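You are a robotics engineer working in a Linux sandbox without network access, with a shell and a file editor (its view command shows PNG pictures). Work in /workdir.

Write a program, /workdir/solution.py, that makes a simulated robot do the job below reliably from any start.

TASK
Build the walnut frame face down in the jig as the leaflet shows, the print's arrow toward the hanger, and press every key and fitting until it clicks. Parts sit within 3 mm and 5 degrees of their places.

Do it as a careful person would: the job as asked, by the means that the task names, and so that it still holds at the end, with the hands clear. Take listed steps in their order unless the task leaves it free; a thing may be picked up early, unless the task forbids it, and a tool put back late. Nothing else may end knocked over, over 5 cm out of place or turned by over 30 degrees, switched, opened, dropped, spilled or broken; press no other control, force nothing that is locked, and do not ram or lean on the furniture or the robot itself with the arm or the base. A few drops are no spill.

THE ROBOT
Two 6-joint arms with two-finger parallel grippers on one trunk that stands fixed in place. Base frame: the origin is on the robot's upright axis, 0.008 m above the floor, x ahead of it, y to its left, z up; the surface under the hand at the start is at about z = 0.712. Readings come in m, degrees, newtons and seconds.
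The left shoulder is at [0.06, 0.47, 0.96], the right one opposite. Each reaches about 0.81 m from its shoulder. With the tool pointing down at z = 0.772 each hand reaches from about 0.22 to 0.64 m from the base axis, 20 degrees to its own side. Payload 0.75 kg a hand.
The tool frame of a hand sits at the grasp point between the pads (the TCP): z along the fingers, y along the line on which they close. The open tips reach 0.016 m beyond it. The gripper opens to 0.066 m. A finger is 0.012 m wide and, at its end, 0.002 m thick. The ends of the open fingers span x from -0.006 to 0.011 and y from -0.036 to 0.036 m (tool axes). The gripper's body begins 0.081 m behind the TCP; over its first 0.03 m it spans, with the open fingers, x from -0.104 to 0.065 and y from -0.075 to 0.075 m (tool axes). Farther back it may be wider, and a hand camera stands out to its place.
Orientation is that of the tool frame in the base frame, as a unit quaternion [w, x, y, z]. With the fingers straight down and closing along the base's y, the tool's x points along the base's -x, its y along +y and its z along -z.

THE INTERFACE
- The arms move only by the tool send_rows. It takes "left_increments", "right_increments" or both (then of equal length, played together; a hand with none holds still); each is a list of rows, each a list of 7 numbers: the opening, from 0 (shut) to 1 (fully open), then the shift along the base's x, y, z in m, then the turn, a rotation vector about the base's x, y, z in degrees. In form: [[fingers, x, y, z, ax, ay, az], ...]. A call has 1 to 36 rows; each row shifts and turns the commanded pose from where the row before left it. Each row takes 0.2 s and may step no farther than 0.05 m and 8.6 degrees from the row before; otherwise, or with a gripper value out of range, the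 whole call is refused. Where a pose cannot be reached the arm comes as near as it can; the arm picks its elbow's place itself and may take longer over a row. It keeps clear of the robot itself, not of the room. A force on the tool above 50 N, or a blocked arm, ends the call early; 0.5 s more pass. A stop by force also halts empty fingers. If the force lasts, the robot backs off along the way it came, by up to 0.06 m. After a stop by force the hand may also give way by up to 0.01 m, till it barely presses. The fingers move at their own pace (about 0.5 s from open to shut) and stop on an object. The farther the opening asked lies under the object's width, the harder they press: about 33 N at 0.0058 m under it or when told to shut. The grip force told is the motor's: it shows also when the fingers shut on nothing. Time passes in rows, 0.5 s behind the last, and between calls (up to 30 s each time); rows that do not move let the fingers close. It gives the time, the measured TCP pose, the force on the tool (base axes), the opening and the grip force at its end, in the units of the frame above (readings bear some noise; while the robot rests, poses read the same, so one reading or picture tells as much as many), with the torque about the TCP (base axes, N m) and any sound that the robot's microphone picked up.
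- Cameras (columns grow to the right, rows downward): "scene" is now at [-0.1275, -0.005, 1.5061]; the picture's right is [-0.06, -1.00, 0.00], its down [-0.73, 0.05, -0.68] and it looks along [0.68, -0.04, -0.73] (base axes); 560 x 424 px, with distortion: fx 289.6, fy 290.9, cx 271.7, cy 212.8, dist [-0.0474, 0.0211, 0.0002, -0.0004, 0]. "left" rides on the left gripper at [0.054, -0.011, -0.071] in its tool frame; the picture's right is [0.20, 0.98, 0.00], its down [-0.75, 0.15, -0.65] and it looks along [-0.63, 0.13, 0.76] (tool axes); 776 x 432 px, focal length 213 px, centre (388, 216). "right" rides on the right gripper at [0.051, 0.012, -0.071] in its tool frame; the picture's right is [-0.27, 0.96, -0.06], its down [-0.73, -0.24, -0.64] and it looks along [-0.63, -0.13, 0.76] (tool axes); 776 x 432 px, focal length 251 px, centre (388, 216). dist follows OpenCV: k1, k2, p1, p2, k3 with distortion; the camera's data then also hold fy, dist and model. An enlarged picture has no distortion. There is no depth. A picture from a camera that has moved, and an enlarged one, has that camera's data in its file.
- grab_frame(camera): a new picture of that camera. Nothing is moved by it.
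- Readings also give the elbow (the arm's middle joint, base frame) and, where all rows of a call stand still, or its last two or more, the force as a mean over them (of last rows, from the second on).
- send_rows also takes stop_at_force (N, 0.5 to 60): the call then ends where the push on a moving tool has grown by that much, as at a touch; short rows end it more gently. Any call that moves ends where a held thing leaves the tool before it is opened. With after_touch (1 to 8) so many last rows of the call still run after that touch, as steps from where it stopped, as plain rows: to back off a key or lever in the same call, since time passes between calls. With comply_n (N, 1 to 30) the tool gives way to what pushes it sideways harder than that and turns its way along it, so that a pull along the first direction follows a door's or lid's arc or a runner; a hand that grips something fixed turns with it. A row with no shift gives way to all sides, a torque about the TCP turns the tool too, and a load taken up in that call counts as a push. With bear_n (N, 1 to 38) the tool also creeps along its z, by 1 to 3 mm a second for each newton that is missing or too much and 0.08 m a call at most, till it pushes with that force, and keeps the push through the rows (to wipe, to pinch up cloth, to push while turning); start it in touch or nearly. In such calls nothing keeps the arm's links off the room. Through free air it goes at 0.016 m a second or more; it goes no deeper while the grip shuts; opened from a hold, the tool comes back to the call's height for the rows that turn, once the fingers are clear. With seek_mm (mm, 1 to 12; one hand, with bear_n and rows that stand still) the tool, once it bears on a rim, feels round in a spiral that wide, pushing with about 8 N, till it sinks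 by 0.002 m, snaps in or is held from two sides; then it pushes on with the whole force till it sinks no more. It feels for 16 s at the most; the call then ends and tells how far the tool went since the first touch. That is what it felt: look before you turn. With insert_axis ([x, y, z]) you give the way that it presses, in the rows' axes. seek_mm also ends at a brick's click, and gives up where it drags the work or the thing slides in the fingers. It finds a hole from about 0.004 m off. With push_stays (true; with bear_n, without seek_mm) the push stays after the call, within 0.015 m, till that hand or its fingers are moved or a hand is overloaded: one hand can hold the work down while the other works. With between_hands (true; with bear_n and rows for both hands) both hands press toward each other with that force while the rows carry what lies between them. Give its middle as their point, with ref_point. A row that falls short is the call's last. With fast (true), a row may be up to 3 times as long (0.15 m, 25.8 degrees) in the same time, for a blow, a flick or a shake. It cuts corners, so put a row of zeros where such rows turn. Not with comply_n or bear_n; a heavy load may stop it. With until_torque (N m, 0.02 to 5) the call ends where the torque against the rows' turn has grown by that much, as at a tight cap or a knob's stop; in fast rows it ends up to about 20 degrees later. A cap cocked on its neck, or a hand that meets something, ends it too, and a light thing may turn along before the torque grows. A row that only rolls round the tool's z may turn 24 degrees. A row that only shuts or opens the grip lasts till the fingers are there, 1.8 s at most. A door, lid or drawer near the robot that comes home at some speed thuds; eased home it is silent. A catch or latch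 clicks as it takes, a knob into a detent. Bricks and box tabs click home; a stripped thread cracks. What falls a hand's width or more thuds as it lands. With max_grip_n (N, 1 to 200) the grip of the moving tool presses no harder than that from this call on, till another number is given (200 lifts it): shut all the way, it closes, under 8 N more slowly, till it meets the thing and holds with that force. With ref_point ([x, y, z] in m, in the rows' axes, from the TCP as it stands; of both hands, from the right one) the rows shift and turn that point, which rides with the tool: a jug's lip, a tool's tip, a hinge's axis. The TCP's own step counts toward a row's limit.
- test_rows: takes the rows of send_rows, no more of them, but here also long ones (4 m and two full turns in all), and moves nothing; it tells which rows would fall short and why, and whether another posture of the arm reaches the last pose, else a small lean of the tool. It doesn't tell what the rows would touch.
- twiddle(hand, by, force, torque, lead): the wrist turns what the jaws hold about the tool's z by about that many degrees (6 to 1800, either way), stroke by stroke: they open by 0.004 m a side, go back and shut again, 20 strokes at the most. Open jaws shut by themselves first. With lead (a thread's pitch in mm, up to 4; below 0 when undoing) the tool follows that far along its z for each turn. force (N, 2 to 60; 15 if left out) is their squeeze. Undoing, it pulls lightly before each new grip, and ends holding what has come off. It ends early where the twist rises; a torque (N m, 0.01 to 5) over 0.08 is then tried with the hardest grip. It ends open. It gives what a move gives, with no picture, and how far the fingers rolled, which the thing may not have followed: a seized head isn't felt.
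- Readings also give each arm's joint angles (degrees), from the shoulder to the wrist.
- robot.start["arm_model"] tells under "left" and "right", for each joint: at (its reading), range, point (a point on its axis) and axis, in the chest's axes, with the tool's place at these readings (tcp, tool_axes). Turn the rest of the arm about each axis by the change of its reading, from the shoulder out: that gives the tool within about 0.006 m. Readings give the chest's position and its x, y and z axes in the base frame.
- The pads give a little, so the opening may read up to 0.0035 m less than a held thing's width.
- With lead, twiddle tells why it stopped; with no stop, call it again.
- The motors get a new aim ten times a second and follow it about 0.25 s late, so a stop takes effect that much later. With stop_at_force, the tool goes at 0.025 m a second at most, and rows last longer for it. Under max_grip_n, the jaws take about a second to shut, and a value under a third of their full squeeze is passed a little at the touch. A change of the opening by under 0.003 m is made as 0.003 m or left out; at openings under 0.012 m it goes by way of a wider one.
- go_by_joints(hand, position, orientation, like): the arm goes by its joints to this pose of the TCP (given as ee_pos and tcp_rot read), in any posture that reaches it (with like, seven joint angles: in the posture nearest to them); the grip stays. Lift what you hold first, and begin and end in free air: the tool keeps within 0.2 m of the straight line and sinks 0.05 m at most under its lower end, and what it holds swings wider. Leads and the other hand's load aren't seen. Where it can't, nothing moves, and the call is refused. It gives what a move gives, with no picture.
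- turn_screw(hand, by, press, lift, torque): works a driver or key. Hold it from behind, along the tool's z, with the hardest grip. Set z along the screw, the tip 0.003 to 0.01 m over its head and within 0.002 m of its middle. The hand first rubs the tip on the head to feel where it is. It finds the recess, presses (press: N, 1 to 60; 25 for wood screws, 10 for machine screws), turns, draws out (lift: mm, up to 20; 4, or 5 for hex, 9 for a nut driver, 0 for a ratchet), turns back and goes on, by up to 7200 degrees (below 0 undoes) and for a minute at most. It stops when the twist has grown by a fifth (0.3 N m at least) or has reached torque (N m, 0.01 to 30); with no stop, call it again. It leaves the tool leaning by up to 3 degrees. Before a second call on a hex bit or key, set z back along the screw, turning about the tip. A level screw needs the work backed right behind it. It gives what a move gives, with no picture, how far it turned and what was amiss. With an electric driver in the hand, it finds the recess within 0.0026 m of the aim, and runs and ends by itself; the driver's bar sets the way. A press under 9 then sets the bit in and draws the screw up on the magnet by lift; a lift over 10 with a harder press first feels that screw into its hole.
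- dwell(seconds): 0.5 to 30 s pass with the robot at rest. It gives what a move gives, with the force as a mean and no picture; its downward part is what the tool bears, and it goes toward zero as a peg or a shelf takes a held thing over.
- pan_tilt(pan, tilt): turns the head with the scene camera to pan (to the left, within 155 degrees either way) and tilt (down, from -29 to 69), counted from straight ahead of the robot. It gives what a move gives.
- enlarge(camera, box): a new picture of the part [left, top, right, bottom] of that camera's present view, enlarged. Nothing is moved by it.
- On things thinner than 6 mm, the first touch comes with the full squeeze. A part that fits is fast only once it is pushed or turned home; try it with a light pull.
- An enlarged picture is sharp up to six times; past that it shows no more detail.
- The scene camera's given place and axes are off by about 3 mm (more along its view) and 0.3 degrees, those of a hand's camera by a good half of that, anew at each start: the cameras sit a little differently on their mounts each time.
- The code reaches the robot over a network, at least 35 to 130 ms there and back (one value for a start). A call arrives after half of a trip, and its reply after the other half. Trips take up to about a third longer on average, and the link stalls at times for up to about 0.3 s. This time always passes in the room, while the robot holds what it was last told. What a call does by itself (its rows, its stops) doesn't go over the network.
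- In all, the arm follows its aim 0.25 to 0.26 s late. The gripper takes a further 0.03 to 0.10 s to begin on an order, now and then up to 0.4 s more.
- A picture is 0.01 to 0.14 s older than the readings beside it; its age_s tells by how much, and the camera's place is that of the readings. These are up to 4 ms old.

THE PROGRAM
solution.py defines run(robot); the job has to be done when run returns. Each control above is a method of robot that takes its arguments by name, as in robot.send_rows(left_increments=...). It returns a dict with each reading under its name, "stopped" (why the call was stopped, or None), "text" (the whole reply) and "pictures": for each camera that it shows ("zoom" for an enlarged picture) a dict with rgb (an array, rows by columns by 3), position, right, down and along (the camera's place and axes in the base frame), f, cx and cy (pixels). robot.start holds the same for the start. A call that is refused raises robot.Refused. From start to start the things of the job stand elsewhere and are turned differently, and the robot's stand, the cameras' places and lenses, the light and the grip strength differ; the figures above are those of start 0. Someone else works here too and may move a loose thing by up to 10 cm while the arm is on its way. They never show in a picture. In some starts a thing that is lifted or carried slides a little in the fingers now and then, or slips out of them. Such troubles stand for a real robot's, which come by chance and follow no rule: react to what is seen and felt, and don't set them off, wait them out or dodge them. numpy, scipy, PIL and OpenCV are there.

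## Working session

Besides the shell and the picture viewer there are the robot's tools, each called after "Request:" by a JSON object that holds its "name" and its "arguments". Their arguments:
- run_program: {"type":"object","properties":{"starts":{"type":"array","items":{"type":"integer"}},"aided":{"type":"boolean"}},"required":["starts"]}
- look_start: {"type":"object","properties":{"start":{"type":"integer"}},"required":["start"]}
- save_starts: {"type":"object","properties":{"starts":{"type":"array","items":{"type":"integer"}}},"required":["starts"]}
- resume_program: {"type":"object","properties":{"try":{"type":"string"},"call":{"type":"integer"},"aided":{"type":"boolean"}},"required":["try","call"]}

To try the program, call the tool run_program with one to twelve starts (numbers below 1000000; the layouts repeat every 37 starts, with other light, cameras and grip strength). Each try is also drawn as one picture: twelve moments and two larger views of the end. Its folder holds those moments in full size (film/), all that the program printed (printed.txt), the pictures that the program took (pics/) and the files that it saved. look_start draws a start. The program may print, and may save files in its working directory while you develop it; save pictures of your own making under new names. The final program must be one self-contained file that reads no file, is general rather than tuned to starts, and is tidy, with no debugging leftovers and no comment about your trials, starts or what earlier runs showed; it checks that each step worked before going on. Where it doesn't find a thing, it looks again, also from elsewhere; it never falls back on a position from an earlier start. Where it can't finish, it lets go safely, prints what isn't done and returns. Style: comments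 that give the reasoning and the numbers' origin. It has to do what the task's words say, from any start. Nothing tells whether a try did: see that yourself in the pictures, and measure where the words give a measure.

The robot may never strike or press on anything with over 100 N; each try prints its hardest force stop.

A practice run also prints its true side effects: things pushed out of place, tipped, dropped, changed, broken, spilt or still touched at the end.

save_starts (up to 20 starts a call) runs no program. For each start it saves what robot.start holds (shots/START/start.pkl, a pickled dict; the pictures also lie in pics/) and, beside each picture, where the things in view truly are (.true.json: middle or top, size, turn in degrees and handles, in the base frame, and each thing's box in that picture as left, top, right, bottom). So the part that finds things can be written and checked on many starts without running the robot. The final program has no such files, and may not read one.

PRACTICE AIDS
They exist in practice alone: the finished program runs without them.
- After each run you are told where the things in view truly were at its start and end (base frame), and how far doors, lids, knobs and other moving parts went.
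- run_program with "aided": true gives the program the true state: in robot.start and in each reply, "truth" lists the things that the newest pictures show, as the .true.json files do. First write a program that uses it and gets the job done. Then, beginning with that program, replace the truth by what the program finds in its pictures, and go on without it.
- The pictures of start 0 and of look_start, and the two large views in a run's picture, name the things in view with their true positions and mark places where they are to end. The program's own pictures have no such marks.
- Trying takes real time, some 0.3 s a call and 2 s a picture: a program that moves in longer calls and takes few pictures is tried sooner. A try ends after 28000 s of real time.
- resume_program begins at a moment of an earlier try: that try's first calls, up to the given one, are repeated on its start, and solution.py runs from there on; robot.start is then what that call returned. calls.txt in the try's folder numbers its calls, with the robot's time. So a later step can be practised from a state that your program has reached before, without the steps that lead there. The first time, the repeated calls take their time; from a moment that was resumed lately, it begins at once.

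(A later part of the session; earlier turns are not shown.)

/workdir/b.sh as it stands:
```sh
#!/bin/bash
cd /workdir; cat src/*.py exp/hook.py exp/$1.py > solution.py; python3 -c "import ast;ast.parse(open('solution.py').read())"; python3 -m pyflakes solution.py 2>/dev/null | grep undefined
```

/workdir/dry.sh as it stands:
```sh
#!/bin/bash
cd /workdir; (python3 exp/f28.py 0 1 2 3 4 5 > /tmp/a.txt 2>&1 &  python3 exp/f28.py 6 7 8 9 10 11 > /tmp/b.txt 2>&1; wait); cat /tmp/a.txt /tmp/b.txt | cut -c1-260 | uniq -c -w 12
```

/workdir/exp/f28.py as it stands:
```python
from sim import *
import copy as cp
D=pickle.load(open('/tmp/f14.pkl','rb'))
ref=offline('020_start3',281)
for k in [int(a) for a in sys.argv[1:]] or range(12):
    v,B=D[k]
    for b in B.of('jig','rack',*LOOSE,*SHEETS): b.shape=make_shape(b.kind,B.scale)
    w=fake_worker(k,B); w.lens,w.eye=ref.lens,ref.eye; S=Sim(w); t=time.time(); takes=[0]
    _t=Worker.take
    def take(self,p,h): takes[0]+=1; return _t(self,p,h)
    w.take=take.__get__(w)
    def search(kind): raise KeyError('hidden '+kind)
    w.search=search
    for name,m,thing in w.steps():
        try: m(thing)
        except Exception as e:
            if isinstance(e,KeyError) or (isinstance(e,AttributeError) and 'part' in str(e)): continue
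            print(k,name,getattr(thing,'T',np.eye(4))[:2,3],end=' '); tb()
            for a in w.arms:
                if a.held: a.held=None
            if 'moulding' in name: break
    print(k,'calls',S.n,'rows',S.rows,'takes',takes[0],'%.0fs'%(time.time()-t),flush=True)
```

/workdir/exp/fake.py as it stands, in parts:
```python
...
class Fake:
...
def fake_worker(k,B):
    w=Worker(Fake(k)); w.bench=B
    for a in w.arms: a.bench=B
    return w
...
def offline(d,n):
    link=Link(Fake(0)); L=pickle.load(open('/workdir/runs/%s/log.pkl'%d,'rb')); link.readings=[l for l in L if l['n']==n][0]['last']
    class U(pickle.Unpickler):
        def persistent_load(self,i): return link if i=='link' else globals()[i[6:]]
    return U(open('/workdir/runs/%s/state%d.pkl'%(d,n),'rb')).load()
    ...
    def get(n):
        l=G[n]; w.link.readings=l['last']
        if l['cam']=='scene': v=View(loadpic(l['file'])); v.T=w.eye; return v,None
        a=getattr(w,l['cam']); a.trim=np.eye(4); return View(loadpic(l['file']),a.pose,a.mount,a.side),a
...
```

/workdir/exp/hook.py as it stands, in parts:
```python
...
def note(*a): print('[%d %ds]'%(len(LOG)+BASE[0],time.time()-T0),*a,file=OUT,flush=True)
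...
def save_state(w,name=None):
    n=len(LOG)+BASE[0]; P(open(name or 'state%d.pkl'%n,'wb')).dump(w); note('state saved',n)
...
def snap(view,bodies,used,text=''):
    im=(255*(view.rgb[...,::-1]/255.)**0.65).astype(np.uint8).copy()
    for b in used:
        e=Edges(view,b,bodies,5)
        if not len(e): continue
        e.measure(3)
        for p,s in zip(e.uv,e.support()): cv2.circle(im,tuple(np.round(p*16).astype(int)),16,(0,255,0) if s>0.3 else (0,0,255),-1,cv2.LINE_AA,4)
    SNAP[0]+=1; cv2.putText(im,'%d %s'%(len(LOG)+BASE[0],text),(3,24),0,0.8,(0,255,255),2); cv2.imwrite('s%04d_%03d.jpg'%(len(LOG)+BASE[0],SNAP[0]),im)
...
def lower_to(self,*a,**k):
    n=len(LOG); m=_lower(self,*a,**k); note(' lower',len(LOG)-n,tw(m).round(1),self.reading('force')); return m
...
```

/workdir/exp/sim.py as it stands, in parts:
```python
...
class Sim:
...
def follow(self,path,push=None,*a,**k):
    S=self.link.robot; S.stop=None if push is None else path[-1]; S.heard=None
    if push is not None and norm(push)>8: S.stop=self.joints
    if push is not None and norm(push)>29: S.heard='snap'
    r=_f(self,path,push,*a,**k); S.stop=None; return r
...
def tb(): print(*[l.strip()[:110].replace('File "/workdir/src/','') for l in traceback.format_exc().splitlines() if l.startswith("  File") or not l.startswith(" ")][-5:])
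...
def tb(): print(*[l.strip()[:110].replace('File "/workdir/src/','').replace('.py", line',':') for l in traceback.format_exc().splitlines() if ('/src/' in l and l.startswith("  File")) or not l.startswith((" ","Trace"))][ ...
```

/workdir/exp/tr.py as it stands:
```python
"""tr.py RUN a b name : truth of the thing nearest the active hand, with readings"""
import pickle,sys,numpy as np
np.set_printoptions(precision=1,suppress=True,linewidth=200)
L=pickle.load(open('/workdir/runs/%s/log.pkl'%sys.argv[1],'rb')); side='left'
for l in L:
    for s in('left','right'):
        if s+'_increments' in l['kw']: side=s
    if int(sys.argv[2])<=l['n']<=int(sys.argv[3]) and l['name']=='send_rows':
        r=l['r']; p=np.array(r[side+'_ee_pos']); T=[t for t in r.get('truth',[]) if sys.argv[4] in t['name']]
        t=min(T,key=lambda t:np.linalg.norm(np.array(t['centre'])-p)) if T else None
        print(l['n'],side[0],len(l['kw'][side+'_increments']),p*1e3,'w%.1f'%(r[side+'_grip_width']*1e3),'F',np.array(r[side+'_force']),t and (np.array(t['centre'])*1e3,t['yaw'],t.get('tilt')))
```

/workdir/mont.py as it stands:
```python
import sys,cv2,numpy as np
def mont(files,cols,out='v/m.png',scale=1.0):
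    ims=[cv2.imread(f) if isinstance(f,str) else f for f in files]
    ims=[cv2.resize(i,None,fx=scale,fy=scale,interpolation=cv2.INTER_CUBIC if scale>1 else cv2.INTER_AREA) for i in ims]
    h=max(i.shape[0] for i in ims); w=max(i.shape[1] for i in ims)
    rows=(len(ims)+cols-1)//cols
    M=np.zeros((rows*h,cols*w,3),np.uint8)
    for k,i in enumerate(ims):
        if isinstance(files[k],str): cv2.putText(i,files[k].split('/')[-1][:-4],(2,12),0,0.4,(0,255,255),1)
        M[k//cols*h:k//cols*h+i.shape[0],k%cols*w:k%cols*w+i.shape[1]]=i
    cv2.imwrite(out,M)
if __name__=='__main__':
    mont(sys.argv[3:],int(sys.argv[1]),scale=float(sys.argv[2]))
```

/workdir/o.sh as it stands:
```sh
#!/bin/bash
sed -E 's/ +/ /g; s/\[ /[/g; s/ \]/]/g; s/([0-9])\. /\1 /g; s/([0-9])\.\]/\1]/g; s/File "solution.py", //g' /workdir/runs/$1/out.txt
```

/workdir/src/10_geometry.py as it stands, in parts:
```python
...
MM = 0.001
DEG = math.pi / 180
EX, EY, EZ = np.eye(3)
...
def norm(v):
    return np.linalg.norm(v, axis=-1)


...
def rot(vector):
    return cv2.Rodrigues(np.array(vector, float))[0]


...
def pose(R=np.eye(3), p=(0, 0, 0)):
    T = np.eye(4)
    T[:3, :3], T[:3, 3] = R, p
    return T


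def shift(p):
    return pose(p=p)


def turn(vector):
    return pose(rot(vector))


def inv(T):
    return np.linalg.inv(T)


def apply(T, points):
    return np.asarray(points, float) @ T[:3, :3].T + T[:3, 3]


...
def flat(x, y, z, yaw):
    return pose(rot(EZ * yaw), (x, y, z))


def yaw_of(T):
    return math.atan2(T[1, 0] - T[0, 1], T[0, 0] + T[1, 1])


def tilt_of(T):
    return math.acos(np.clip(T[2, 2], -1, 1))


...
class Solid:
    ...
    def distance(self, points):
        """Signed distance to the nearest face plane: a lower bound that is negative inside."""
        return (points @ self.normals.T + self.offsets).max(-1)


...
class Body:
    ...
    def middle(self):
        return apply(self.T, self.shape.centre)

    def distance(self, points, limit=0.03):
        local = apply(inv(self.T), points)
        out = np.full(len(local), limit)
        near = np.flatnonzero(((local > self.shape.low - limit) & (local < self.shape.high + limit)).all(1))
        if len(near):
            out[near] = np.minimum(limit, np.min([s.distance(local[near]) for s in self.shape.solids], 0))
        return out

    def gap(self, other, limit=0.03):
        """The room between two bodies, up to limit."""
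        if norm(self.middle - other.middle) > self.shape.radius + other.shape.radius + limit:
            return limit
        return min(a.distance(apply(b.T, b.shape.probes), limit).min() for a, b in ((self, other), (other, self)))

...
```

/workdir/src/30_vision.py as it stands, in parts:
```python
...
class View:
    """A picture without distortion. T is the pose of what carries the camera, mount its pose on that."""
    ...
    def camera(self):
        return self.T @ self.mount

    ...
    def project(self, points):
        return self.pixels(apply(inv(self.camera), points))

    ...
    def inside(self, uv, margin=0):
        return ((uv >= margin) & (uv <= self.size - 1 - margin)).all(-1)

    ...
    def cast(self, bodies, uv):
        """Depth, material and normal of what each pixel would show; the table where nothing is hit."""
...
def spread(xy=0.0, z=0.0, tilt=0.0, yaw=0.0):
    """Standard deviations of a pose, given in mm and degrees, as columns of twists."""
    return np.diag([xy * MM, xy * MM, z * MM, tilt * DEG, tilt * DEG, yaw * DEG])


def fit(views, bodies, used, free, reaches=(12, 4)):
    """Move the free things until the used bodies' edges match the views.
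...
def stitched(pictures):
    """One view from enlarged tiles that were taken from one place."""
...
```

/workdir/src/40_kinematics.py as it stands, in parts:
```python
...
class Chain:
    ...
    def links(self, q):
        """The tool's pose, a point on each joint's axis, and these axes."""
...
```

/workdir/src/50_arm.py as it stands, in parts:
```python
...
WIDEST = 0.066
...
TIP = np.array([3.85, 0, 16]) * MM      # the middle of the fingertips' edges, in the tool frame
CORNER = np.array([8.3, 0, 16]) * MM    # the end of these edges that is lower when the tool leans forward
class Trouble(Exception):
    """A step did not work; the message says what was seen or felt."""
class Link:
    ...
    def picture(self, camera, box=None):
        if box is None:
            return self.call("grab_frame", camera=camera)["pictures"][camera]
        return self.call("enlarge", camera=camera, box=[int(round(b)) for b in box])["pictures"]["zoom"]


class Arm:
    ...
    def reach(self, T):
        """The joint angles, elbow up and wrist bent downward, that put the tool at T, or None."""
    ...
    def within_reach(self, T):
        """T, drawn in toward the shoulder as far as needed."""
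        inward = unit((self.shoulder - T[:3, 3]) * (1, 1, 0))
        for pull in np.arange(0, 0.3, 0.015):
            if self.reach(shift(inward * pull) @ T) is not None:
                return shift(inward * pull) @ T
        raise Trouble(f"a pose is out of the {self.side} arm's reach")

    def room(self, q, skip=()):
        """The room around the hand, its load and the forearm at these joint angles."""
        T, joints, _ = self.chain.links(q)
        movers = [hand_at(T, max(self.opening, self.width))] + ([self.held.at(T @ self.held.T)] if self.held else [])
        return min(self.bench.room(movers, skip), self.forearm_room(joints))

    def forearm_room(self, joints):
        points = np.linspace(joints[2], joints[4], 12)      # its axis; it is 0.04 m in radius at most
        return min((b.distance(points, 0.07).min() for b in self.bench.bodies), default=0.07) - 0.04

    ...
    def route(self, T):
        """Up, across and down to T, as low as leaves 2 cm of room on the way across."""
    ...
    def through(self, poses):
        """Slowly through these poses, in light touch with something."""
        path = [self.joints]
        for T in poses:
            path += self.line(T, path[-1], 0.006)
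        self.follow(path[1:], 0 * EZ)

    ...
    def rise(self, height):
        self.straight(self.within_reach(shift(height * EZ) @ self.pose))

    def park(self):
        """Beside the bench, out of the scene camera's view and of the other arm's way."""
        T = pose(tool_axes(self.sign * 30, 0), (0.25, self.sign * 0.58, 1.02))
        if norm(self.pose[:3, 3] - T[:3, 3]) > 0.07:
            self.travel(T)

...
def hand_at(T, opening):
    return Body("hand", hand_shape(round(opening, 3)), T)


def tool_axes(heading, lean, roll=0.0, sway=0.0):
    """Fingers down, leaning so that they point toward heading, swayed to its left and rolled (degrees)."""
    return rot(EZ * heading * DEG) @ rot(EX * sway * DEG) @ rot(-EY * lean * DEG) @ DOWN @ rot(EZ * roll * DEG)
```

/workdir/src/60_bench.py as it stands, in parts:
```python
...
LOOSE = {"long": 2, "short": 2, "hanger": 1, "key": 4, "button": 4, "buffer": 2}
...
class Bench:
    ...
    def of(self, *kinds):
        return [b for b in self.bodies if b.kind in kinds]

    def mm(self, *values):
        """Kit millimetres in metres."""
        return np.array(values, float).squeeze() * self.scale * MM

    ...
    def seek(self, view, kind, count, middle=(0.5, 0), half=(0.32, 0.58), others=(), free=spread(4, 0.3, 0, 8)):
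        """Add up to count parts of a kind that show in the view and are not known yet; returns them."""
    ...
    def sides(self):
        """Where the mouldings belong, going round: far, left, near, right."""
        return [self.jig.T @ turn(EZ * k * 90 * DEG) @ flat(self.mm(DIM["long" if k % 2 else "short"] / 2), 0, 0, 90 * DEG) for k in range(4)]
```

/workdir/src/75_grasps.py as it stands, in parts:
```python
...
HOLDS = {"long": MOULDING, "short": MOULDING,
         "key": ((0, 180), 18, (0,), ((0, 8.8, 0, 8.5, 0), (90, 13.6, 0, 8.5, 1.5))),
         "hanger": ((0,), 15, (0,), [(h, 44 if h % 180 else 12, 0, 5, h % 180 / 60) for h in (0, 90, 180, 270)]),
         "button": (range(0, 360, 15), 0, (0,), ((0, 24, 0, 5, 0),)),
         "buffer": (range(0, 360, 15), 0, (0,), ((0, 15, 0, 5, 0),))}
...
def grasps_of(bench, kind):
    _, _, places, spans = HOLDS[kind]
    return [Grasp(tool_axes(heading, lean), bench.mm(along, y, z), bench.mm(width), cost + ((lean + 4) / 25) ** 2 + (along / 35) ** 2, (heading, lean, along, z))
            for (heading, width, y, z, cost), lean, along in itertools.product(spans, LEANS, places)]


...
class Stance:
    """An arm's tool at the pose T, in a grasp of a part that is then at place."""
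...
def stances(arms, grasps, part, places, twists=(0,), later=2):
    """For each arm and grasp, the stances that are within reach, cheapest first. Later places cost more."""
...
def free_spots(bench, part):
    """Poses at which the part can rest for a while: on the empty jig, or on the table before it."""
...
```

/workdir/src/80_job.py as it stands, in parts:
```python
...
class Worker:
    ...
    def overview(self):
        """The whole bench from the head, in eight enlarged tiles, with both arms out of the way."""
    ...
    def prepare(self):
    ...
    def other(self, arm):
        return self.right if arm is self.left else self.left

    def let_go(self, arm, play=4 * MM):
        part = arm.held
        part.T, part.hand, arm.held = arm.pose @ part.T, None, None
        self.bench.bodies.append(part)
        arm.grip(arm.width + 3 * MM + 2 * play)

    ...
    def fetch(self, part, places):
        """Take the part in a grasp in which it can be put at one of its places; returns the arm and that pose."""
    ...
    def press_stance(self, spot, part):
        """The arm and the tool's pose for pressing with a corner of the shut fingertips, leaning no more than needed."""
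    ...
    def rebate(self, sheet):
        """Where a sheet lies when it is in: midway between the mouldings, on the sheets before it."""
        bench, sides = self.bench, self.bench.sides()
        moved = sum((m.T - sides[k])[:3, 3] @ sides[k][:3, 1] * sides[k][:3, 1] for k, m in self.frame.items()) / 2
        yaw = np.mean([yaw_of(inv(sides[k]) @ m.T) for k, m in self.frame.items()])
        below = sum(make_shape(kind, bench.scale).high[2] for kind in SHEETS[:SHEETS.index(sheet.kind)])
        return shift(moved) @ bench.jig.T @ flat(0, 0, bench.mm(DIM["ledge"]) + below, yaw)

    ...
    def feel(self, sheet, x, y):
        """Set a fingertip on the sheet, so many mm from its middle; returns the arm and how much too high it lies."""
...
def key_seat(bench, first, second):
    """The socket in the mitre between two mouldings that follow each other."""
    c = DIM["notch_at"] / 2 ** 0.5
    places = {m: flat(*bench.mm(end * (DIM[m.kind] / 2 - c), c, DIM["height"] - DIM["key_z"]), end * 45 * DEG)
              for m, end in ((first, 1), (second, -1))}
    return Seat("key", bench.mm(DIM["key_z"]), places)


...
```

View /workdir/v/m.png

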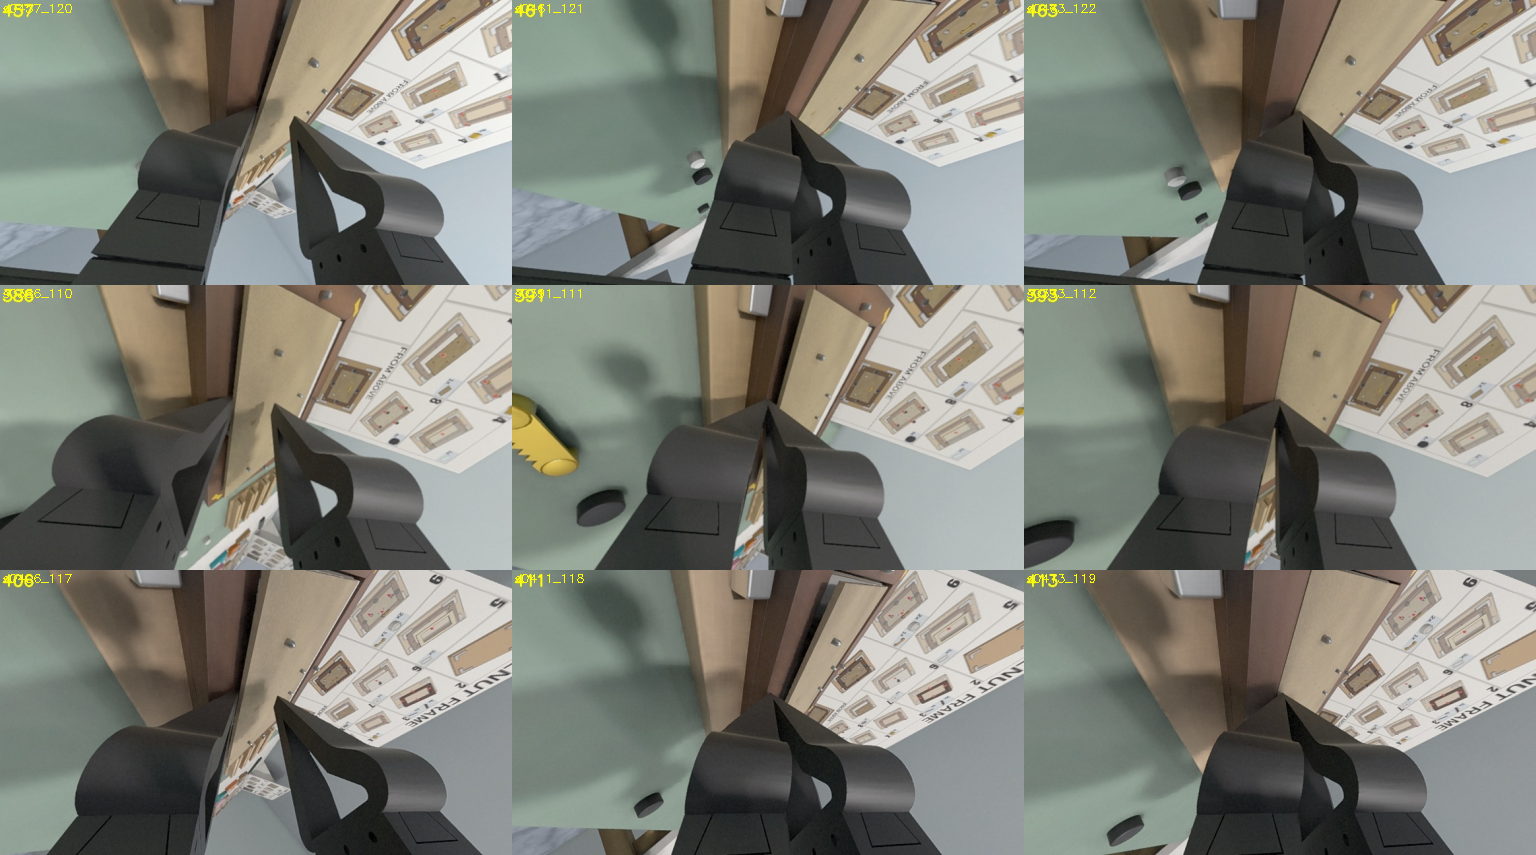

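```bash
cd /workdir && for a in "4 474 520" "5 411 446" "7 424 456"; do set -- $a; echo == $1; paste <(python3 exp/tr.py 026_start$1 $2 $3 backing | sed 's/array//') <(python3 exp/tr.py 026_start$1 $2 $3 button | sed 's/.*array//') | head -22; done; ./o.sh 026_start5 | awk '/STEP 20/,/TROUBLE/' | cut -c1-170
```

```text
== 4
474 l 15 [326.6  75.3 766.6] w53.4 F [ 0.6 -0.4  0.9] (([486., -49., 773.]), -103.0, 5)	([321.,  78., 728.]), 146.0, 0)
476 l 2 [326.   75.9 753.4] w37.4 F [-4.9  4.7  2.1] (([486., -49., 773.]), -103.0, 5)	([321.,  78., 728.]), 146.0, 0)
477 l 3 [326.4  75.6 738.6] w37.4 F [-3.1  4.3  2.1] (([486., -49., 773.]), -103.0, 5)	([321.,  78., 728.]), 146.0, 0)
478 l 3 [326.9  75.1 738.4] w22.4 F [-1.5  1.6  8.2] (([486., -49., 773.]), -103.0, 5)	([321.,  77., 728.]), 146.0, 0)
479 l 23 [496.7  40.8 800.8] w22.4 F [ 1.6 -1.5  2.9] (([486., -49., 773.]), -103.0, 5)	([502.,  35., 789.]), -108.0, 0)
482 l 2 [498.3  42.2 792.9] w22.4 F [ 1.9 -2.3  2.1] (([486., -49., 773.]), -103.0, 5)	([504.,  36., 782.]), -108.0, 1)
485 l 4 [498.8  41.7 791.4] w22.4 F [-2.8  2.4  7.2] (([486., -49., 776.]), -103.0, 0)	([504.,  36., 780.]), -108.0, 2)
488 l 9 [497.8  42.8 791.4] w22.4 F [-1.8  0.7  5.7] (([486., -49., 776.]), -103.0, 0)	([503.,  37., 780.]), -108.0, 2)
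491 l 9 [498.6  42.6 791.1] w22.4 F [-5.   4.6  5.4] (([486., -49., 776.]), -103.0, 0)	([504.,  36., 780.]), -108.0, 2)
494 l 9 [498.   43.1 791.3] w22.4 F [ 0.2 -0.7  7.6] (([486., -49., 776.]), -103.0, 0)	([503.,  37., 780.]), -108.0, 2)
497 l 9 [498.8  42.7 791.3] w22.4 F [-6.3  6.2  5.1] (([486., -49., 776.]), -103.0, 0)	([504.,  37., 780.]), -108.0, 2)
500 l 9 [498.8  42.6 791.3] w22.4 F [-7.   6.3  5.6] (([487., -51., 775.]), -103.0, 1)	([504.,  37., 780.]), -108.0, 2)
503 l 9 [498.7  42.8 786.2] w22.4 F [-1.5 -1.2  1.2] (([486., -54., 773.]), -104.0, 3)	([503.,  37., 775.]), -108.0, 2)
506 l 3 [497.8  44.7 784.8] w33.4 F [-6.2  4.8  1.3] (([486., -54., 773.]), -104.0, 3)	([504.,  38., 774.]), -106.0, 22)
507 l 4 [495.9  47.  797.9] w33.4 F [-0.6 -0.3 -3.5] (([486., -54., 773.]), -104.0, 4)	([504.,  39., 774.]), -105.0, 28)
510 l 25 [507.4  33.5 818.1] w30.4 F [ 1.5 -0.7  2.9] (([486., -54., 773.]), -104.0, 4)	([504.,  39., 774.]), -105.0, 28)
513 l 3 [507.5  33.5 817.7] w0.0 F [ 1.4 -1.2  1.8] (([486., -54., 773.]), -104.0, 4)	([504.,  39., 774.]), -105.0, 28)
514 l 3 [504.8  32.5 801.4] w0.0 F [ 1.6 -1.7  2.5] (([486., -54., 773.]), -104.0, 4)	([504.,  39., 774.]), -105.0, 28)
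515 l 2 [503.8  33.3 794.7] w0.0 F [-3.2  0.4  6.1] (([486., -55., 775.]), -103.0, 4)	([503.,  36., 772.]), -108.0, 7)
516 l 3 [504.1  33.4 793.7] w0.0 F [ 3.3 -2.7 21.3] (([486., -55., 775.]), -103.0, 4)	([503.,  36., 771.]), -108.0, 10)
517 l 3 [504.   33.4 793.5] w0.0 F [ 7.  -5.4 26.9] (([486., -55., 775.]), -103.0, 4)	([503.,  36., 771.]), -108.0, 10)
518 l 3 [504.1  33.3 793.3] w0.0 F [ 8.3 -7.3 34.2] (([486., -55., 775.]), -103.0, 4)	([503.,  36., 771.]), -108.0, 10)
== 5
411 l 19 [308.1   4.8 765.4] w52.9 F [ 0.2 -2.3  2.1] (([486.,  64., 765.]), -92.0, 2)	([303.,   1., 728.]), 64.0, 0)
413 l 2 [306.4   4.4 752.6] w36.8 F [-2.6  5.8  1.7] (([486.,  64., 765.]), -92.0, 2)	([303.,   1., 728.]), 64.0, 0)
414 l 2 [307.4   3.2 740.3] w36.8 F [0.  0.6 1.2] (([486.,  64., 765.]), -92.0, 2)	([303.,   1., 728.]), 64.0, 0)
415 l 3 [307.6   3.1 740.3] w20.9 F [-0.9  0.7  5. ] (([486.,  64., 765.]), -92.0, 2)	([304.,   0., 728.]), 64.0, 0)
416 l 36 [484.  147.9 801.8] w20.9 F [ 1.5 -0.6  1.1] (([486.,  64., 765.]), -92.0, 2)	([489., 152., 786.]), -159.0, 1)
417 l 1 [484.  147.9 801.5] w20.9 F [ 1.4 -1.4  1.9] (([486.,  64., 765.]), -92.0, 2)	([489., 152., 786.]), -160.0, 1)
420 l 2 [482.3 150.  791.6] w20.9 F [-6.   4.6  0.9] (([486.,  64., 765.]), -92.0, 2)	([487., 154., 776.]), -160.0, 1)
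421 l 2 [484.  150.4 793.1] w20.9 F [-4.2  2.7  0.4] (([486.,  64., 765.]), -92.0, 2)	([489., 154., 778.]), -160.0, 0)
422 l 2 [483.4 149.1 793.1] w20.9 F [-3.8  4.2  0.9] (([486.,  64., 765.]), -92.0, 2)	([488., 153., 778.]), -160.0, 0)
425 l 3 [483.5 148.8 785.4] w20.9 F [-5.7  4.1  2.9] (([486.,  64., 765.]), -92.0, 1)	([488., 153., 770.]), -160.0, 1)
428 l 3 [483.8 148.6 785.7] w32.0 F [-4.9  4.1  0.4] (([486.,  64., 765.]), -92.0, 2)	([489., 153., 770.]), -160.0, 6)
429 l 4 [483.1 148.9 805.1] w32.0 F [-0.3  0.3 -3.2] (([486.,  64., 765.]), -92.0, 2)	([489., 153., 770.]), -160.0, 6)
432 l 24 [492.5 145.  808.3] w29.0 F [ 1.  -1.8  1.8] (([486.,  64., 765.]), -92.0, 2)	([489., 153., 770.]), -160.0, 6)
435 l 3 [492.7 145.8 807.1] w0.0 F [-0.7 -0.8  2.2] (([486.,  64., 765.]), -92.0, 2)	([489., 153., 770.]), -160.0, 6)
436 l 2 [492.4 147.1 796.3] w0.0 F [ 2.  -1.8  1.8] (([486.,  64., 765.]), -92.0, 2)	([489., 153., 770.]), -160.0, 6)
437 l 2 [491.4 147.6 791.2] w0.0 F [ 0.6 -0.5  6.7] (([486.,  64., 765.]), -92.0, 0)	([489., 153., 769.]), -160.0, 6)
438 l 2 [491.5 147.7 790.9] w0.0 F [-3.1  1.4 15.5] (([486.,  64., 766.]), -92.0, 0)	([489., 153., 769.]), -160.0, 7)
439 l 2 [491.9 148.2 790.4] w0.0 F [ 0.3 -0.2 26.7] (([486.,  64., 766.]), -92.0, 0)	([489., 153., 769.]), -160.0, 10)
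440 l 2 [491.9 148.2 790.3] w0.0 F [-0.7 -1.4 33.8] (([486.,  64., 766.]), -92.0, 0)	([489., 153., 769.]), -160.0, 10)
441 l 2 [491.9 148.2 790.2] w0.0 F [ 1.4 -1.2 40.7] (([486.,  64., 766.]), -92.0, 0)	([489., 153., 769.]), -160.0, 10)
442 l 2 [491.9 148.2 790.2] w0.0 F [ 0.  -0.1 47.9] (([486.,  64., 766.]), -92.0, 0)	([489., 153., 769.]), -160.0, 10)
443 l 5 [490.4 150.1 808.4] w0.0 F [-1.7  0.4 -3.4] (([486.,  64., 765.]), -92.0, 2)	([489., 153., 770.]), -159.0, 6)
== 7
424 l 18 [295.9 359.6 764.9] w54.2 F [1.5 0.3 2.6] (([426.,  22., 768.]), -153.0, 5)	([288., 363., 723.]), -9.0, 0)
426 l 2 [296.  361.9 751.3] w38.2 F [-3.3  0.7  1.4] (([426.,  22., 768.]), -153.0, 5)	([288., 363., 723.]), -9.0, 0)
427 l 3 [297.2 361.3 734.7] w38.2 F [-3.   1.4  2.8] (([426.,  22., 768.]), -153.0, 5)	([288., 363., 723.]), -9.0, 0)
428 l 3 [297.5 361.2 734.6] w23.0 F [-2.2  1.   8.5] (([426.,  22., 768.]), -153.0, 5)	([288., 362., 723.]), -9.0, 0)
429 l 34 [465.5  42.3 794.9] w23.0 F [-1.2  1.7  1.3] (([426.,  22., 768.]), -153.0, 5)	([473.,  37., 784.]), 143.0, 0)
432 l 3 [467.2  40.1 788.2] w23.0 F [ 5.9 -5.1 -1.2] (([426.,  22., 768.]), -153.0, 5)	([474.,  34., 778.]), 142.0, 3)
433 l 3 [466.6  40.5 787.4] w23.0 F [-0.4  0.9  3. ] (([426.,  22., 770.]), -153.0, 3)	([474.,  35., 777.]), 142.0, 3)
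436 l 4 [468.9  40.  786.9] w23.0 F [ 3.8 -4.8  1.7] (([428.,  21., 769.]), -154.0, 6)	([476.,  33., 777.]), 142.0, 6)
439 l 10 [466.7  41.3 786.6] w23.0 F [ 0.1 -1.3  5.6] (([426.,  23., 769.]), -154.0, 5)	([474.,  35., 777.]), 141.0, 5)
442 l 9 [467.2  40.8 786.8] w23.0 F [-2.9  4.3  2.7] (([426.,  23., 769.]), -154.0, 5)	([475.,  34., 777.]), 142.0, 5)
445 l 9 [467.8  39.1 787.1] w23.0 F [-1.4  1.8  7.5] (([427.,  21., 769.]), -154.0, 5)	([475.,  32., 777.]), 141.0, 5)
448 l 9 [467.5  39.6 787.1] w23.0 F [1.3 0.8 6.8] (([426.,  22., 769.]), -154.0, 5)	([475.,  33., 777.]), 141.0, 5)
451 l 9 [466.7  40.7 786.7] w23.0 F [-1.6  0.4  7.1] (([426.,  23., 769.]), -155.0, 5)	([474.,  34., 777.]), 141.0, 5)
454 l 9 [467.9  40.5 786.9] w23.0 F [-1.3  2.5  5.1] (([427.,  23., 769.]), -155.0, 5)	([475.,  34., 777.]), 140.0, 5)
[410 757s] STEP 20 setting the buttons on
[410 757s] take button left (0, -10, 0, 5) [307 1 726]
[412 765s] look l [0 0 -0.3 0 -0 0] jig 0.00/0 | button 0.80/79 [-0 -0 -0.1]
[414 766s] lower 1 [-0.5 0.9 -1.3 0.4 0.2 0] [0 0.6 1.2]
[415 767s] width 20.9 of 22.5 32.0
[419 777s] look l [-0.4 0.1 -0.4 -0.1 -0.2 -0] jig 0.97/96 | button* 0.73/82 [0 0.1 0.4 -0 0.3 -0] | short 0.96/55 [-0.8 0.8 -0.1]
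[422 780s] lower 3 [0.8 -0.1 0.1 -0.1 -0.2 0.1] [-3.8 4.2 0.9]
[424 781s] look l [-0 0.3 0.1 0 -0 -0.1] jig 0.93/83 | button* 0.67/78 [-0 0.1 0.1 -0.2 0.2 -0] | short 0.98/60 [-0.5 -0 -0]
[427 784s] look l [-0.1 -0.3 -0 -0.1 0 0] jig 0.79/73 | button* 0.71/80 [0.1 0 -0.1 -0 0.2 0] | short 0.96/55 [-0 -0 -0]
[427 784s] IN 0 [0.13 0.14 -1.63 0.05 0.29 -0.22] [-5.7 4.1 2.9] 4
[431 787s] look l [-0 -0.1 -0 -0 0 0] jig 0.97/110 | button 0.75/112 [-0.5 0.1 -0.3] | short 0.95/103 [-0 0.1 -0]
[431 787s] DROPPED [0.51 -0.04 1.89 1.75 -2.88 -0.29] 4
[431 787s] state saved 431
[431 787s] STEP 21 pressing the buttons
[434 791s] look l [0.3 -0.5 0 0.1 0.2 -0.1] jig 0.83/156 | button 0.80/108 [0.6 -0.9 0.2] | short 0.53/184 [0 -0.5 0]
[436 792s] lower 1 [-0.4 0.1 -0.9 -0.1 -0.1 0] [2 -1.8 1.8]
[437 794s] PRESS 3 [0.56 -0.49 0.16 -0.1 -0.04 -0.02] [0.6 -0.5 6.7] 4
[438 797s] PRESS 10 [0.47 -0.63 0.48 -0.21 -0.01 -0.03] [-3.1 1.4 15.5] 4
[439 799s] PRESS 17 [0.07 -1.14 0.98 -0.21 -0.01 -0.04] [0.3 -0.2 26.7] 4
[440 802s] PRESS 24 [-0.03 -1.13 1.09 -0.04 0.18 -0.05] [-0.7 -1.4 33.8] 4
[441 804s] PRESS 30 [-0.07 -1.15 1.2 -0.01 0.29 -0.06] [1.4 -1.2 40.7] 4
[442 806s] PRESS 36 [-0.17 -1.15 1.21 0.16 0.5 -0.03] [0 -0.1 47.9] 4
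[446 811s] look l [0.5 -0.1 -0.2 0.1 0.1 -0] jig 0.91/140 | button 0.77/106 [0.3 -0.2 -0.2] | short 0.56/182 [0 -0.1 0.1]
[446 811s] HOME [-0.32 0.47 3.12] 5.829127457248086
[446 811s] TROUBLE the button did not click
```

```bash
cd /workdir; cat > exp/f29.py <<'EOF'
from sim import *
D=pickle.load(open('/tmp/f14.pkl','rb')); v,B=D[6]; w=fake_worker(6,B)
for k,T in enumerate(B.sides()): m=B.of('short' if k%2 else 'long')[k//2]; m.T=T; w.frame[k]=m
print(B.jig.T[:3,3],yaw_of(B.jig.T)/DEG,B.scale)
for k in (0,3):
    seat=key_seat(B,w.frame[k],w.frame[(k+1)%4]); part=B.of('key')[0]; print(seat.T[:3,3],yaw_of(seat.T)/DEG)
    for (a,g),S in stances(w.arms,grasps_of(B,'key'),part,[seat.T@shift(EZ*(seat.depth-3*MM))]).items():
        for s in S:
            q=a.reach(s.T); print(a.side,g.label,'%.1f'%s.cost,q if q is None else q/DEG,s.play,B.room([hand_at(s.T,g.width+.006)],[part])/MM)
print(w.left.chain.low/DEG,w.left.chain.high/DEG)
EOF
python3 exp/f29.py
```

```text
[0.55 0.01 0.74] 5.537042703097524 1.0708593554525048
[0.62 0.13 0.75] 140.53704270309754
left (0, -40, 0, 8.5) 2.1 [ 29.25  50.13  75.15  23.77  16.45 149.2 ] 0.007 2.920505853397839
left (0, -34, 0, 8.5) 1.5 [ 29.59  51.67  68.8   12.46  26.42 160.55] 0 2.941556519040326
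left (0, -27, 0, 8.5) 1.6 [ 29.99  54.8   59.45   6.8   39.21 166.22] 0 3.516861244069816
left (0, -19, 0, 8.5) 3.0 [ 30.43  60.92  44.63   3.55  55.67 169.4 ] 0 3.958987158416277
left (0, 19, 0, 8.5) 4.2 [ 30.53  63.29  39.39   3.38  58.63 -10.26] 0.007 3.9589871584162286
left (0, 27, 0, 8.5) 2.7 [ 30.09  56.07  56.16   6.42  41.31 -13.25] 0.007 3.516861244069816
left (0, 34, 0, 8.5) 2.5 [ 29.69  52.44  66.27  11.56  28.22 -18.4 ] 0.007 2.9415565190402706
left (0, 40, 0, 8.5) 3.1 [ 29.35  50.56  73.1   21.41  18.   -28.29] 0.007 2.920505853397839
left (0, 46, 0, 8.5) 4.0 None 0 2.5415725096699893
[ 0.64 -0.09  0.75] 50.537042703097505
right (0, -40, 0, 8.5) 3.2 [ 29.12  59.23  56.26  28.49  29.54 137.96] 0 -19.529756307399143
right (0, -34, 0, 8.5) 3.7 [ 29.77  62.1   47.49  18.18  39.56 148.29] 0 -19.224159932895255
right (0, -27, 0, 8.5) 5.1 None 0 -18.97206713566166
right (0, 34, 0, 8.5) 5.1 [ 30.01  63.58  43.6   17.07  41.87 -30.19] 0 -10.90948449387001
right (0, 40, 0, 8.5) 4.6 [ 29.36  60.05  53.49  26.59  31.23 -39.77] 0 -11.28762368972018
right (0, 46, 0, 8.5) 4.7 [ 28.73  58.13  60.69  42.9   23.11 -56.12] 0 -11.380706787012986
[-175. -104.    2. -175. -105. -175.] [175.  70. 178. 175. 126. 175.]
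```

```bash
cd /workdir && ./rep <<'EOF'
@@@ 75
def stances(arms, grasps, part, places, twists=(0,), later=2):
...
            options.append(Stance(arm, grasp, part, there, T, later * rank + 3 * bool(twist)))
===
def stances(arms, grasps, part, places, twists=(0,)):
    """For each arm and grasp, the stances within reach, cheapest first. Places tilted against the first one cost more."""
    found, tilts = {}, [tilt_of(inv(places[0]) @ place) / DEG for place in places]
    for arm, grasp in itertools.product(arms, grasps):
        pinch, options = shift(apply(grasp.T, TIP)), []
        for (tilt, place), yaw, twist in itertools.product(zip(tilts, places), HOLDS.get(part.kind, [(0,)])[0], twists):
            there = place @ turn(EZ * yaw * DEG)
            T = there @ pinch @ turn(EZ * twist * DEG) @ inv(pinch) @ grasp.T if twist else there @ grasp.T
            options.append(Stance(arm, grasp, part, there, T, tilt / (4 if part.shape.radius > 0.05 else 1) + 3 * bool(twist)))
@@@ 50
    def travel(self, T):
        self.trim = np.eye(4)
        self.follow(self.route(T))
===
    def travel(self, T, opening=None):
        """Go to T by a clear way. The fingers take up the new opening only once they have risen clear."""
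        old, new = self.opening, self.opening if opening is None else min(opening, WIDEST)
        if new != old and self.room(self.joints) < 0.028:
            self.rise(0.025)
        self.trim, self.opening = np.eye(4), new
        self.follow(self.route(T))
@@@ 50
            self.travel(T)

    def grip
===
            self.travel(T, None if self.held else WIDEST)

    def grip
@@@ 70
            arm.opening = WIDEST
            arm.park()
===
            arm.park()
@@@ 70
        arm.opening = opening
        arm.travel(T)
===
        arm.travel(T, opening)
@@@ 80
    def search(self, kind):
...
        note("found", kind, found[0].middle / MM)
===
    def search(self, kind):
        """Find one more part of this kind: from the head, or else from the hands, first where the head can't see."""
        bench, view = self.bench, self.overview()
        view.T = self.eye
        found = bench.seek(view, kind, 1)
        x, y = np.meshgrid(np.arange(-0.23, 0.27, 0.012), np.arange(-0.46, 0.5, 0.012))
        grid = apply(bench.jig.T, np.c_[x.ravel(), y.ravel(), np.full(x.size, -0.01)])
        bare = np.min([b.distance(grid) for b in bench.bodies], 0) > 0.012
        bare &= np.min([norm(grid[:, :2] - arm.shoulder[:2]) for arm in self.arms], 0) < 0.73
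        bare &= (x.ravel() < 0.12) | (np.abs(apply(inv(bench.of("leaflet")[0].T), grid)[:, 1]) > 0.22)

        def shows(view, riders=(), limit=9):
            uv = view.project(grid)
            some = np.flatnonzero(view.inside(uv, 20) & (norm(grid - view.camera[:3, 3]) < limit))
            seen = np.zeros(len(grid), np.uint8)
            seen[some] = view.cast(bench.bodies + list(riders), uv[some])[0] == 9
            return bare & (cv2.erode((seen | ~bare).reshape(x.shape), np.ones((2, 2))).ravel() > 0)

        wanted, vantages = np.where(shows(view), 0.03, 1.0), []
        for arm, azimuth, lean, roll in itertools.product(() if found else self.arms, range(0, 61, 12), (10, 35), (-135, -90, 90, 135)):
            heading = -arm.sign * azimuth
            over = (arm.shoulder + rot(EZ * heading * DEG) @ EX * (0.3 + lean / 90)) * (1, 1, 0) + EZ * (bench.table + 0.19)
            T = arm.within_reach(pose(tool_axes(heading, lean, roll), over))
            if arm.room(arm.reach(T)) > 0.025:
                vantages.append((shows(View(arm.lens, T, arm.mount, arm.side), arm.riders(), 0.42), arm, T))
        for _ in range(0 if found else 6):
            seen, arm, T = max(vantages, key=lambda vantage: vantage[0] @ wanted)
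            wanted[seen] *= 0.01
            self.other(arm).park()
            arm.travel(T, WIDEST)
            view = arm.look_sharply()
            fit([view], bench.bodies + arm.riders(), bench.of("jig", "rack"), [([view], spread(3, 3, 0.5, 0.5))], (15, 6, 3))
            found = bench.seek(view, kind, 1, others=arm.riders())
            snap(view, bench.bodies + arm.riders(), bench.bodies)
            if found:
                break
        if not found:
            raise Trouble(f"a {kind} was not found")
        note("found", kind, found[0].middle / MM)
@@@ 50
    def riders(self):
===
    def look_sharply(self):
        """All of the hand camera's view, from four enlarged tiles."""
        size = View(self.lens).size
        view = stitched([self.link.picture(self.side, np.r_[corner, np.add(corner, 0.52)] * np.tile(size, 2))
                         for corner in itertools.product((0, 0.48), repeat=2)])
        view.T, view.mount, view.hand = self.pose, self.mount, self.side
        return view

    def riders(self):
@@@ 80
        arm.opening = min(WIDEST, how.grasp.width + 0.03)
        arm.travel(arm.within_reach(shift(EZ * (part.shape.high[2] + 0.015)) @ how.T))
===
        arm.travel(arm.within_reach(shift(EZ * (part.shape.high[2] + 0.015)) @ how.T), how.grasp.width + 0.03)
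@@@ 80
        miss = arm.lower_to(goal)
        if norm(miss[:3]) > 3 * MM:
===
        miss = arm.lower_to(goal, tries=3)
        if norm(miss[:2]) > 3.5 * MM or miss[2] < -3 * MM:
@@@ 80
        self.let_go(arm)
        part.T = flat(*part.T[:2, 3], seat[2, 3], yaw_of(part.T))
        arm.rise(0.05)
===
        self.let_go(arm)
        if part.kind == "long":     # it springs back as it drops flat, so the inner finger pushes it to the stops
            arm.through([shift(-seat[:3, 1] * way * MM) @ goal for way in (7, 2)])
        part.T = seat
        arm.rise(0.05)
@@@ 80
        arm.opening = 0.03
        arm.travel(arm.within_reach(shift(0.018 * EZ) @ T))
===
        arm.travel(arm.within_reach(shift(0.018 * EZ) @ T), 0.03)
@@@ 80
        for arm, lean in itertools.product(self.arms, (12, 22, 30, 37, 43, 48, 52)):
...
        return min(options, key=lambda option: option[0])[1:]
===
        for arm, lean, aside, roll in itertools.product(self.arms, (12, 22, 30, 37, 43, 48, 52), (0, 15, -15, 30, -30), (0, 20, -20)):
            out = spot - arm.shoulder
            R = tool_axes(math.atan2(out[1], out[0]) / DEG + aside, lean, roll)
            T = pose(R, spot - R @ CORNER)
            q = arm.reach(T)
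            if q is not None:
                # A hard push puts the shoulder's command 6 degrees beyond where it stands.
                options.append(((lean + abs(aside) + abs(roll)) / 20 + max(0, (q[1] - arm.chain.high[1]) / DEG + 9), arm, T, q))
        for _, arm, T, q in sorted(options, key=lambda option: option[0]):
            if self.bench.room([hand_at(shift(3 * MM * EZ) @ T, 0)], [part]) > MM and arm.forearm_room(arm.chain.links(q)[1]) > 5 * MM:
                return arm, T
        raise Trouble(f"no hand can press the {part.kind}")
@@@ 80
        arm.opening = 0.032
        arm.travel(arm.within_reach(shift(0.03 * EZ) @ how.T))
===
        arm.travel(arm.within_reach(shift(0.03 * EZ) @ how.T), 0.032)
@@@ 80
stances(self.arms, tops, sheet, hanging, later=0.7)
===
stances(self.arms, tops, sheet, hanging)
@@@ 80
        self.left.opening = 0.04
        self.left.travel(second[1].T @ shift(-0.05 * EZ))
===
        self.left.travel(second[1].T @ shift(-0.05 * EZ), 0.04)
@@@ 80
        spot = apply(self.rebate(sheet), self.bench.mm(x, y, 0)
...
        arm.travel(arm.within_reach(shift(0.025 * EZ) @ T))
===
        spot = apply(self.rebate(sheet), self.bench.mm(x, y, 0) + sheet.shape.solids[0].high * EZ)
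        arm, T = self.press_stance(spot, sheet)
        self.other(arm).park()
        arm.travel(arm.within_reach(shift(0.025 * EZ) @ T), 0)
@@@ 80
self.feel(sheet, side * 42, -side * 62)[1] for side in (1, -1))
===
self.feel(sheet, x, y)[1] for x, y in ((42, 62), (-46, -40)))
@@@ 80
        arm, place = self.fetch(part, [seat.T @ started])
===
        # Where the hand lacks room or reach, the seat's clearance lets the part start at a slant.
        slants = [turn(rot(EZ * k * 90 * DEG) @ EX * angle * DEG) for angle in (6, 11) for k in range(4)]
        arm, place = self.fetch(part, [seat.T @ started @ slant for slant in [np.eye(4)] + slants])
@@@ 80
        loose = [b for b in self.bench.of(kind) if b not in self.mounted] or self.search(kind)
        return max(loose, key=lambda part: part.middle[1])
===
        loose = [b for b in self.bench.of(kind) if b not in self.mounted] or self.search(kind)
        if self.chosen not in loose:        # a second try goes on with the same part
            self.chosen = max(loose, key=lambda part: part.middle[1])
        return self.chosen
@@@ 80
        self.mounted = []       # all parts that are in their places
===
        self.mounted = []       # all parts that are in their places
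        self.chosen = None
@@@ 80
list(free_spots(self.bench, part)), later=0.01)
===
list(free_spots(self.bench, part)))
EOF
./dry.sh; cat > exp/e16.py <<'EOF'
def go(robot):
    w=Worker(robot); w.prepare(); note('scale',w.bench.scale)
    for kind,n in LOOSE.items():
        for _ in range(n-len(w.bench.of(kind))):
            note('missing',kind); w.search(kind)
    for a in w.arms: a.park()
    save_state(w)
EOF
./b.sh e16; cat > exp/f30.py <<'EOF'
from sim import *
w=offline('026_start1',50); S=Sim(w); t=time.time()
w.overview=lambda:View(w.lens)
_t=Arm.travel
def travel(s,T,o=None): print(s.side,T[:3,3],(s.reach(T)/DEG).round(),time.time()-t); return _t(s,T,o)
Arm.travel=travel
try: w.search('key')
except Exception: tb()
EOF
python3 exp/f30.py
```

```text
      1 0 calls 568 rows 3287 takes 16 18s
      1 1 calls 579 rows 3340 takes 17 18s
      1 2 calls 597 rows 3161 takes 17 17s
      1 3 calls 581 rows 3414 takes 17 18s
      1 4 calls 611 rows 3482 takes 18 19s
      1 5 calls 570 rows 3190 takes 16 17s
      1 6 setting the keys in [ 0.64 -0.09] 80_job: 229, in insert 80_job: 163, in fetch 75_grasps: 115, in next_leg dev.Trouble: no hand can place the key
      1 6 calls 602 rows 3654 takes 19 19s
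      1 7 calls 611 rows 3483 takes 18 18s
      1 8 calls 581 rows 3563 takes 17 18s
      1 9 calls 617 rows 3508 takes 19 19s
      1 10 calls 600 rows 3278 takes 17 18s
      1 11 calls 589 rows 3159 takes 16 17s
right [ 0.73 -0.33  0.91] [ 12.  50.  47.   1.  46. 136.] 0.528775691986084
right [ 0.47 -0.47  0.91] [   1.    8.  110.    1.   50. -134.] 0.7274882793426514
right [ 0.62 -0.07  0.91] [ 37.  50.  45.   1.  47. 136.] 0.9157555103302002
right [ 0.25 -0.58  1.02] [-31. -28. 124.   1.  82.  -0.] 1.1215906143188477
left [0.46 0.38 0.91] [ 11.   9. 108.   0.  54. -99.] 1.2092607021331787
left [0.27 0.11 0.91] [  60.    9.  109.    0.   53. -143.] 1.370652198791504
left [0.25 0.58 1.02] [-32. -26. 123.  -0.  85.  -9.] 1.5226280689239502
right [ 0.46 -0.38  0.91] [ 13.   8. 110.   1.  50. 136.] 1.593252420425415
80_job: 105, in search dev.Trouble: a key was not found
```

```bash
cd /workdir && cat > exp/f29.py <<'EOF'
from sim import *
D=pickle.load(open('/tmp/f14.pkl','rb')); v,B=D[6]; w=fake_worker(6,B)
for k,T in enumerate(B.sides()): m=B.of('short' if k%2 else 'long')[k//2]; m.T=T; w.frame[k]=m
print(B.rack.T[:3,3])
seat=key_seat(B,w.frame[3],w.frame[0]); part=B.of('key')[0]
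slants = [np.eye(4)]+[turn(rot(EZ * k * 90 * DEG) @ EX * 11 * DEG) for k in range(4)]
for (a,g),S in stances(w.arms,grasps_of(B,'key'),part,[seat.T@shift(EZ*(seat.depth-3*MM))@s for s in slants]).items():
    for s in S:
        if g.label[1]<0: continue
        q=a.reach(s.T); h=hand_at(s.T,g.width+.006); b=min([b for b in B.bodies if b is not part],key=lambda b:h.gap(b))
        P=apply(inv(s.T)@b.T,b.shape.probes); d=[x.distance(P) for x in h.shape.solids]; i=np.argmin([x.min() for x in d])
        print(a.side,g.label[:2],s.place[:2,2],'%.1f'%s.cost,q is not None,'%.1f'%(h.gap(b)/MM),b.kind,i,P[d[i].argmin()]/MM)
EOF
python3 exp/f29.py; ls runs/026_start7/film | head -20; python3 mont.py 2 1 runs/026_start7/s0346*.jpg runs/026_start7/s0285*.jpg
```

```text
[ 0.63 -0.28  0.72]
right (0, 19) [-0.12 -0.15] 15.6 True -9.4 print 4 [  15.61  -69.41 -101.33]
right (0, 27) [-0.12 -0.15] 14.3 True -11.3 print 4 [ 10.49 -68.71 -88.46]
right (0, 27) [-0.15  0.12] 16.2 True 2.0 short 0 [10.88 11.01 16.8 ]
right (0, 34) [0. 0.] 5.1 True -10.9 print 4 [ 13.64 -69.09 -96.28]
right (0, 34) [-0.12 -0.15] 14.0 True -11.3 print 4 [ -2.29 -68.71 -88.49]
right (0, 34) [-0.15  0.12] 15.1 True 1.5 short 0 [10.93 11.01 15.94]
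right (0, 34) [ 0.15 -0.12] 17.5 False -15.4 print 4 [  8.97 -52.6  -99.61]
right (0, 40) [0. 0.] 4.6 True -11.3 print 4 [  8.28 -68.71 -89.62]
right (0, 40) [-0.12 -0.15] 14.3 True -21.2 pane 7 [   9.76  -10.61 -143.19]
right (0, 40) [-0.15  0.12] 14.9 True -0.7 mount 4 [  24.34  -60.51 -112.91]
right (0, 40) [ 0.15 -0.12] 16.6 True -18.9 print 4 [  3.  -51.3 -96.1]
right (0, 46) [0. 0.] 4.7 True -11.4 print 4 [ -0.41 -68.59 -87.38]
right (0, 46) [-0.12 -0.15] 15.0 True -27.6 pane 7 [   0.84   -8.41 -140.53]
right (0, 46) [-0.15  0.12] 15.3 True -5.9 mount 4 [  16.59  -58.67 -109.15]
right (0, 46) [ 0.15 -0.12] 16.3 True -17.3 print 4 [ -6.36 -51.79 -93.3 ]
right (0, 46) [0.12 0.15] 17.7 True -10.9 print 4 [ 13.01 -69.09 -97.57]
00_0s.png
01_47s.png
02_97s.png
03_132s.png
04_198s.png
05_286s.png
06_395s.png
07_549s.png
08_758s.png
09_897s.png
10_1055s.png
11_1186s.png
```

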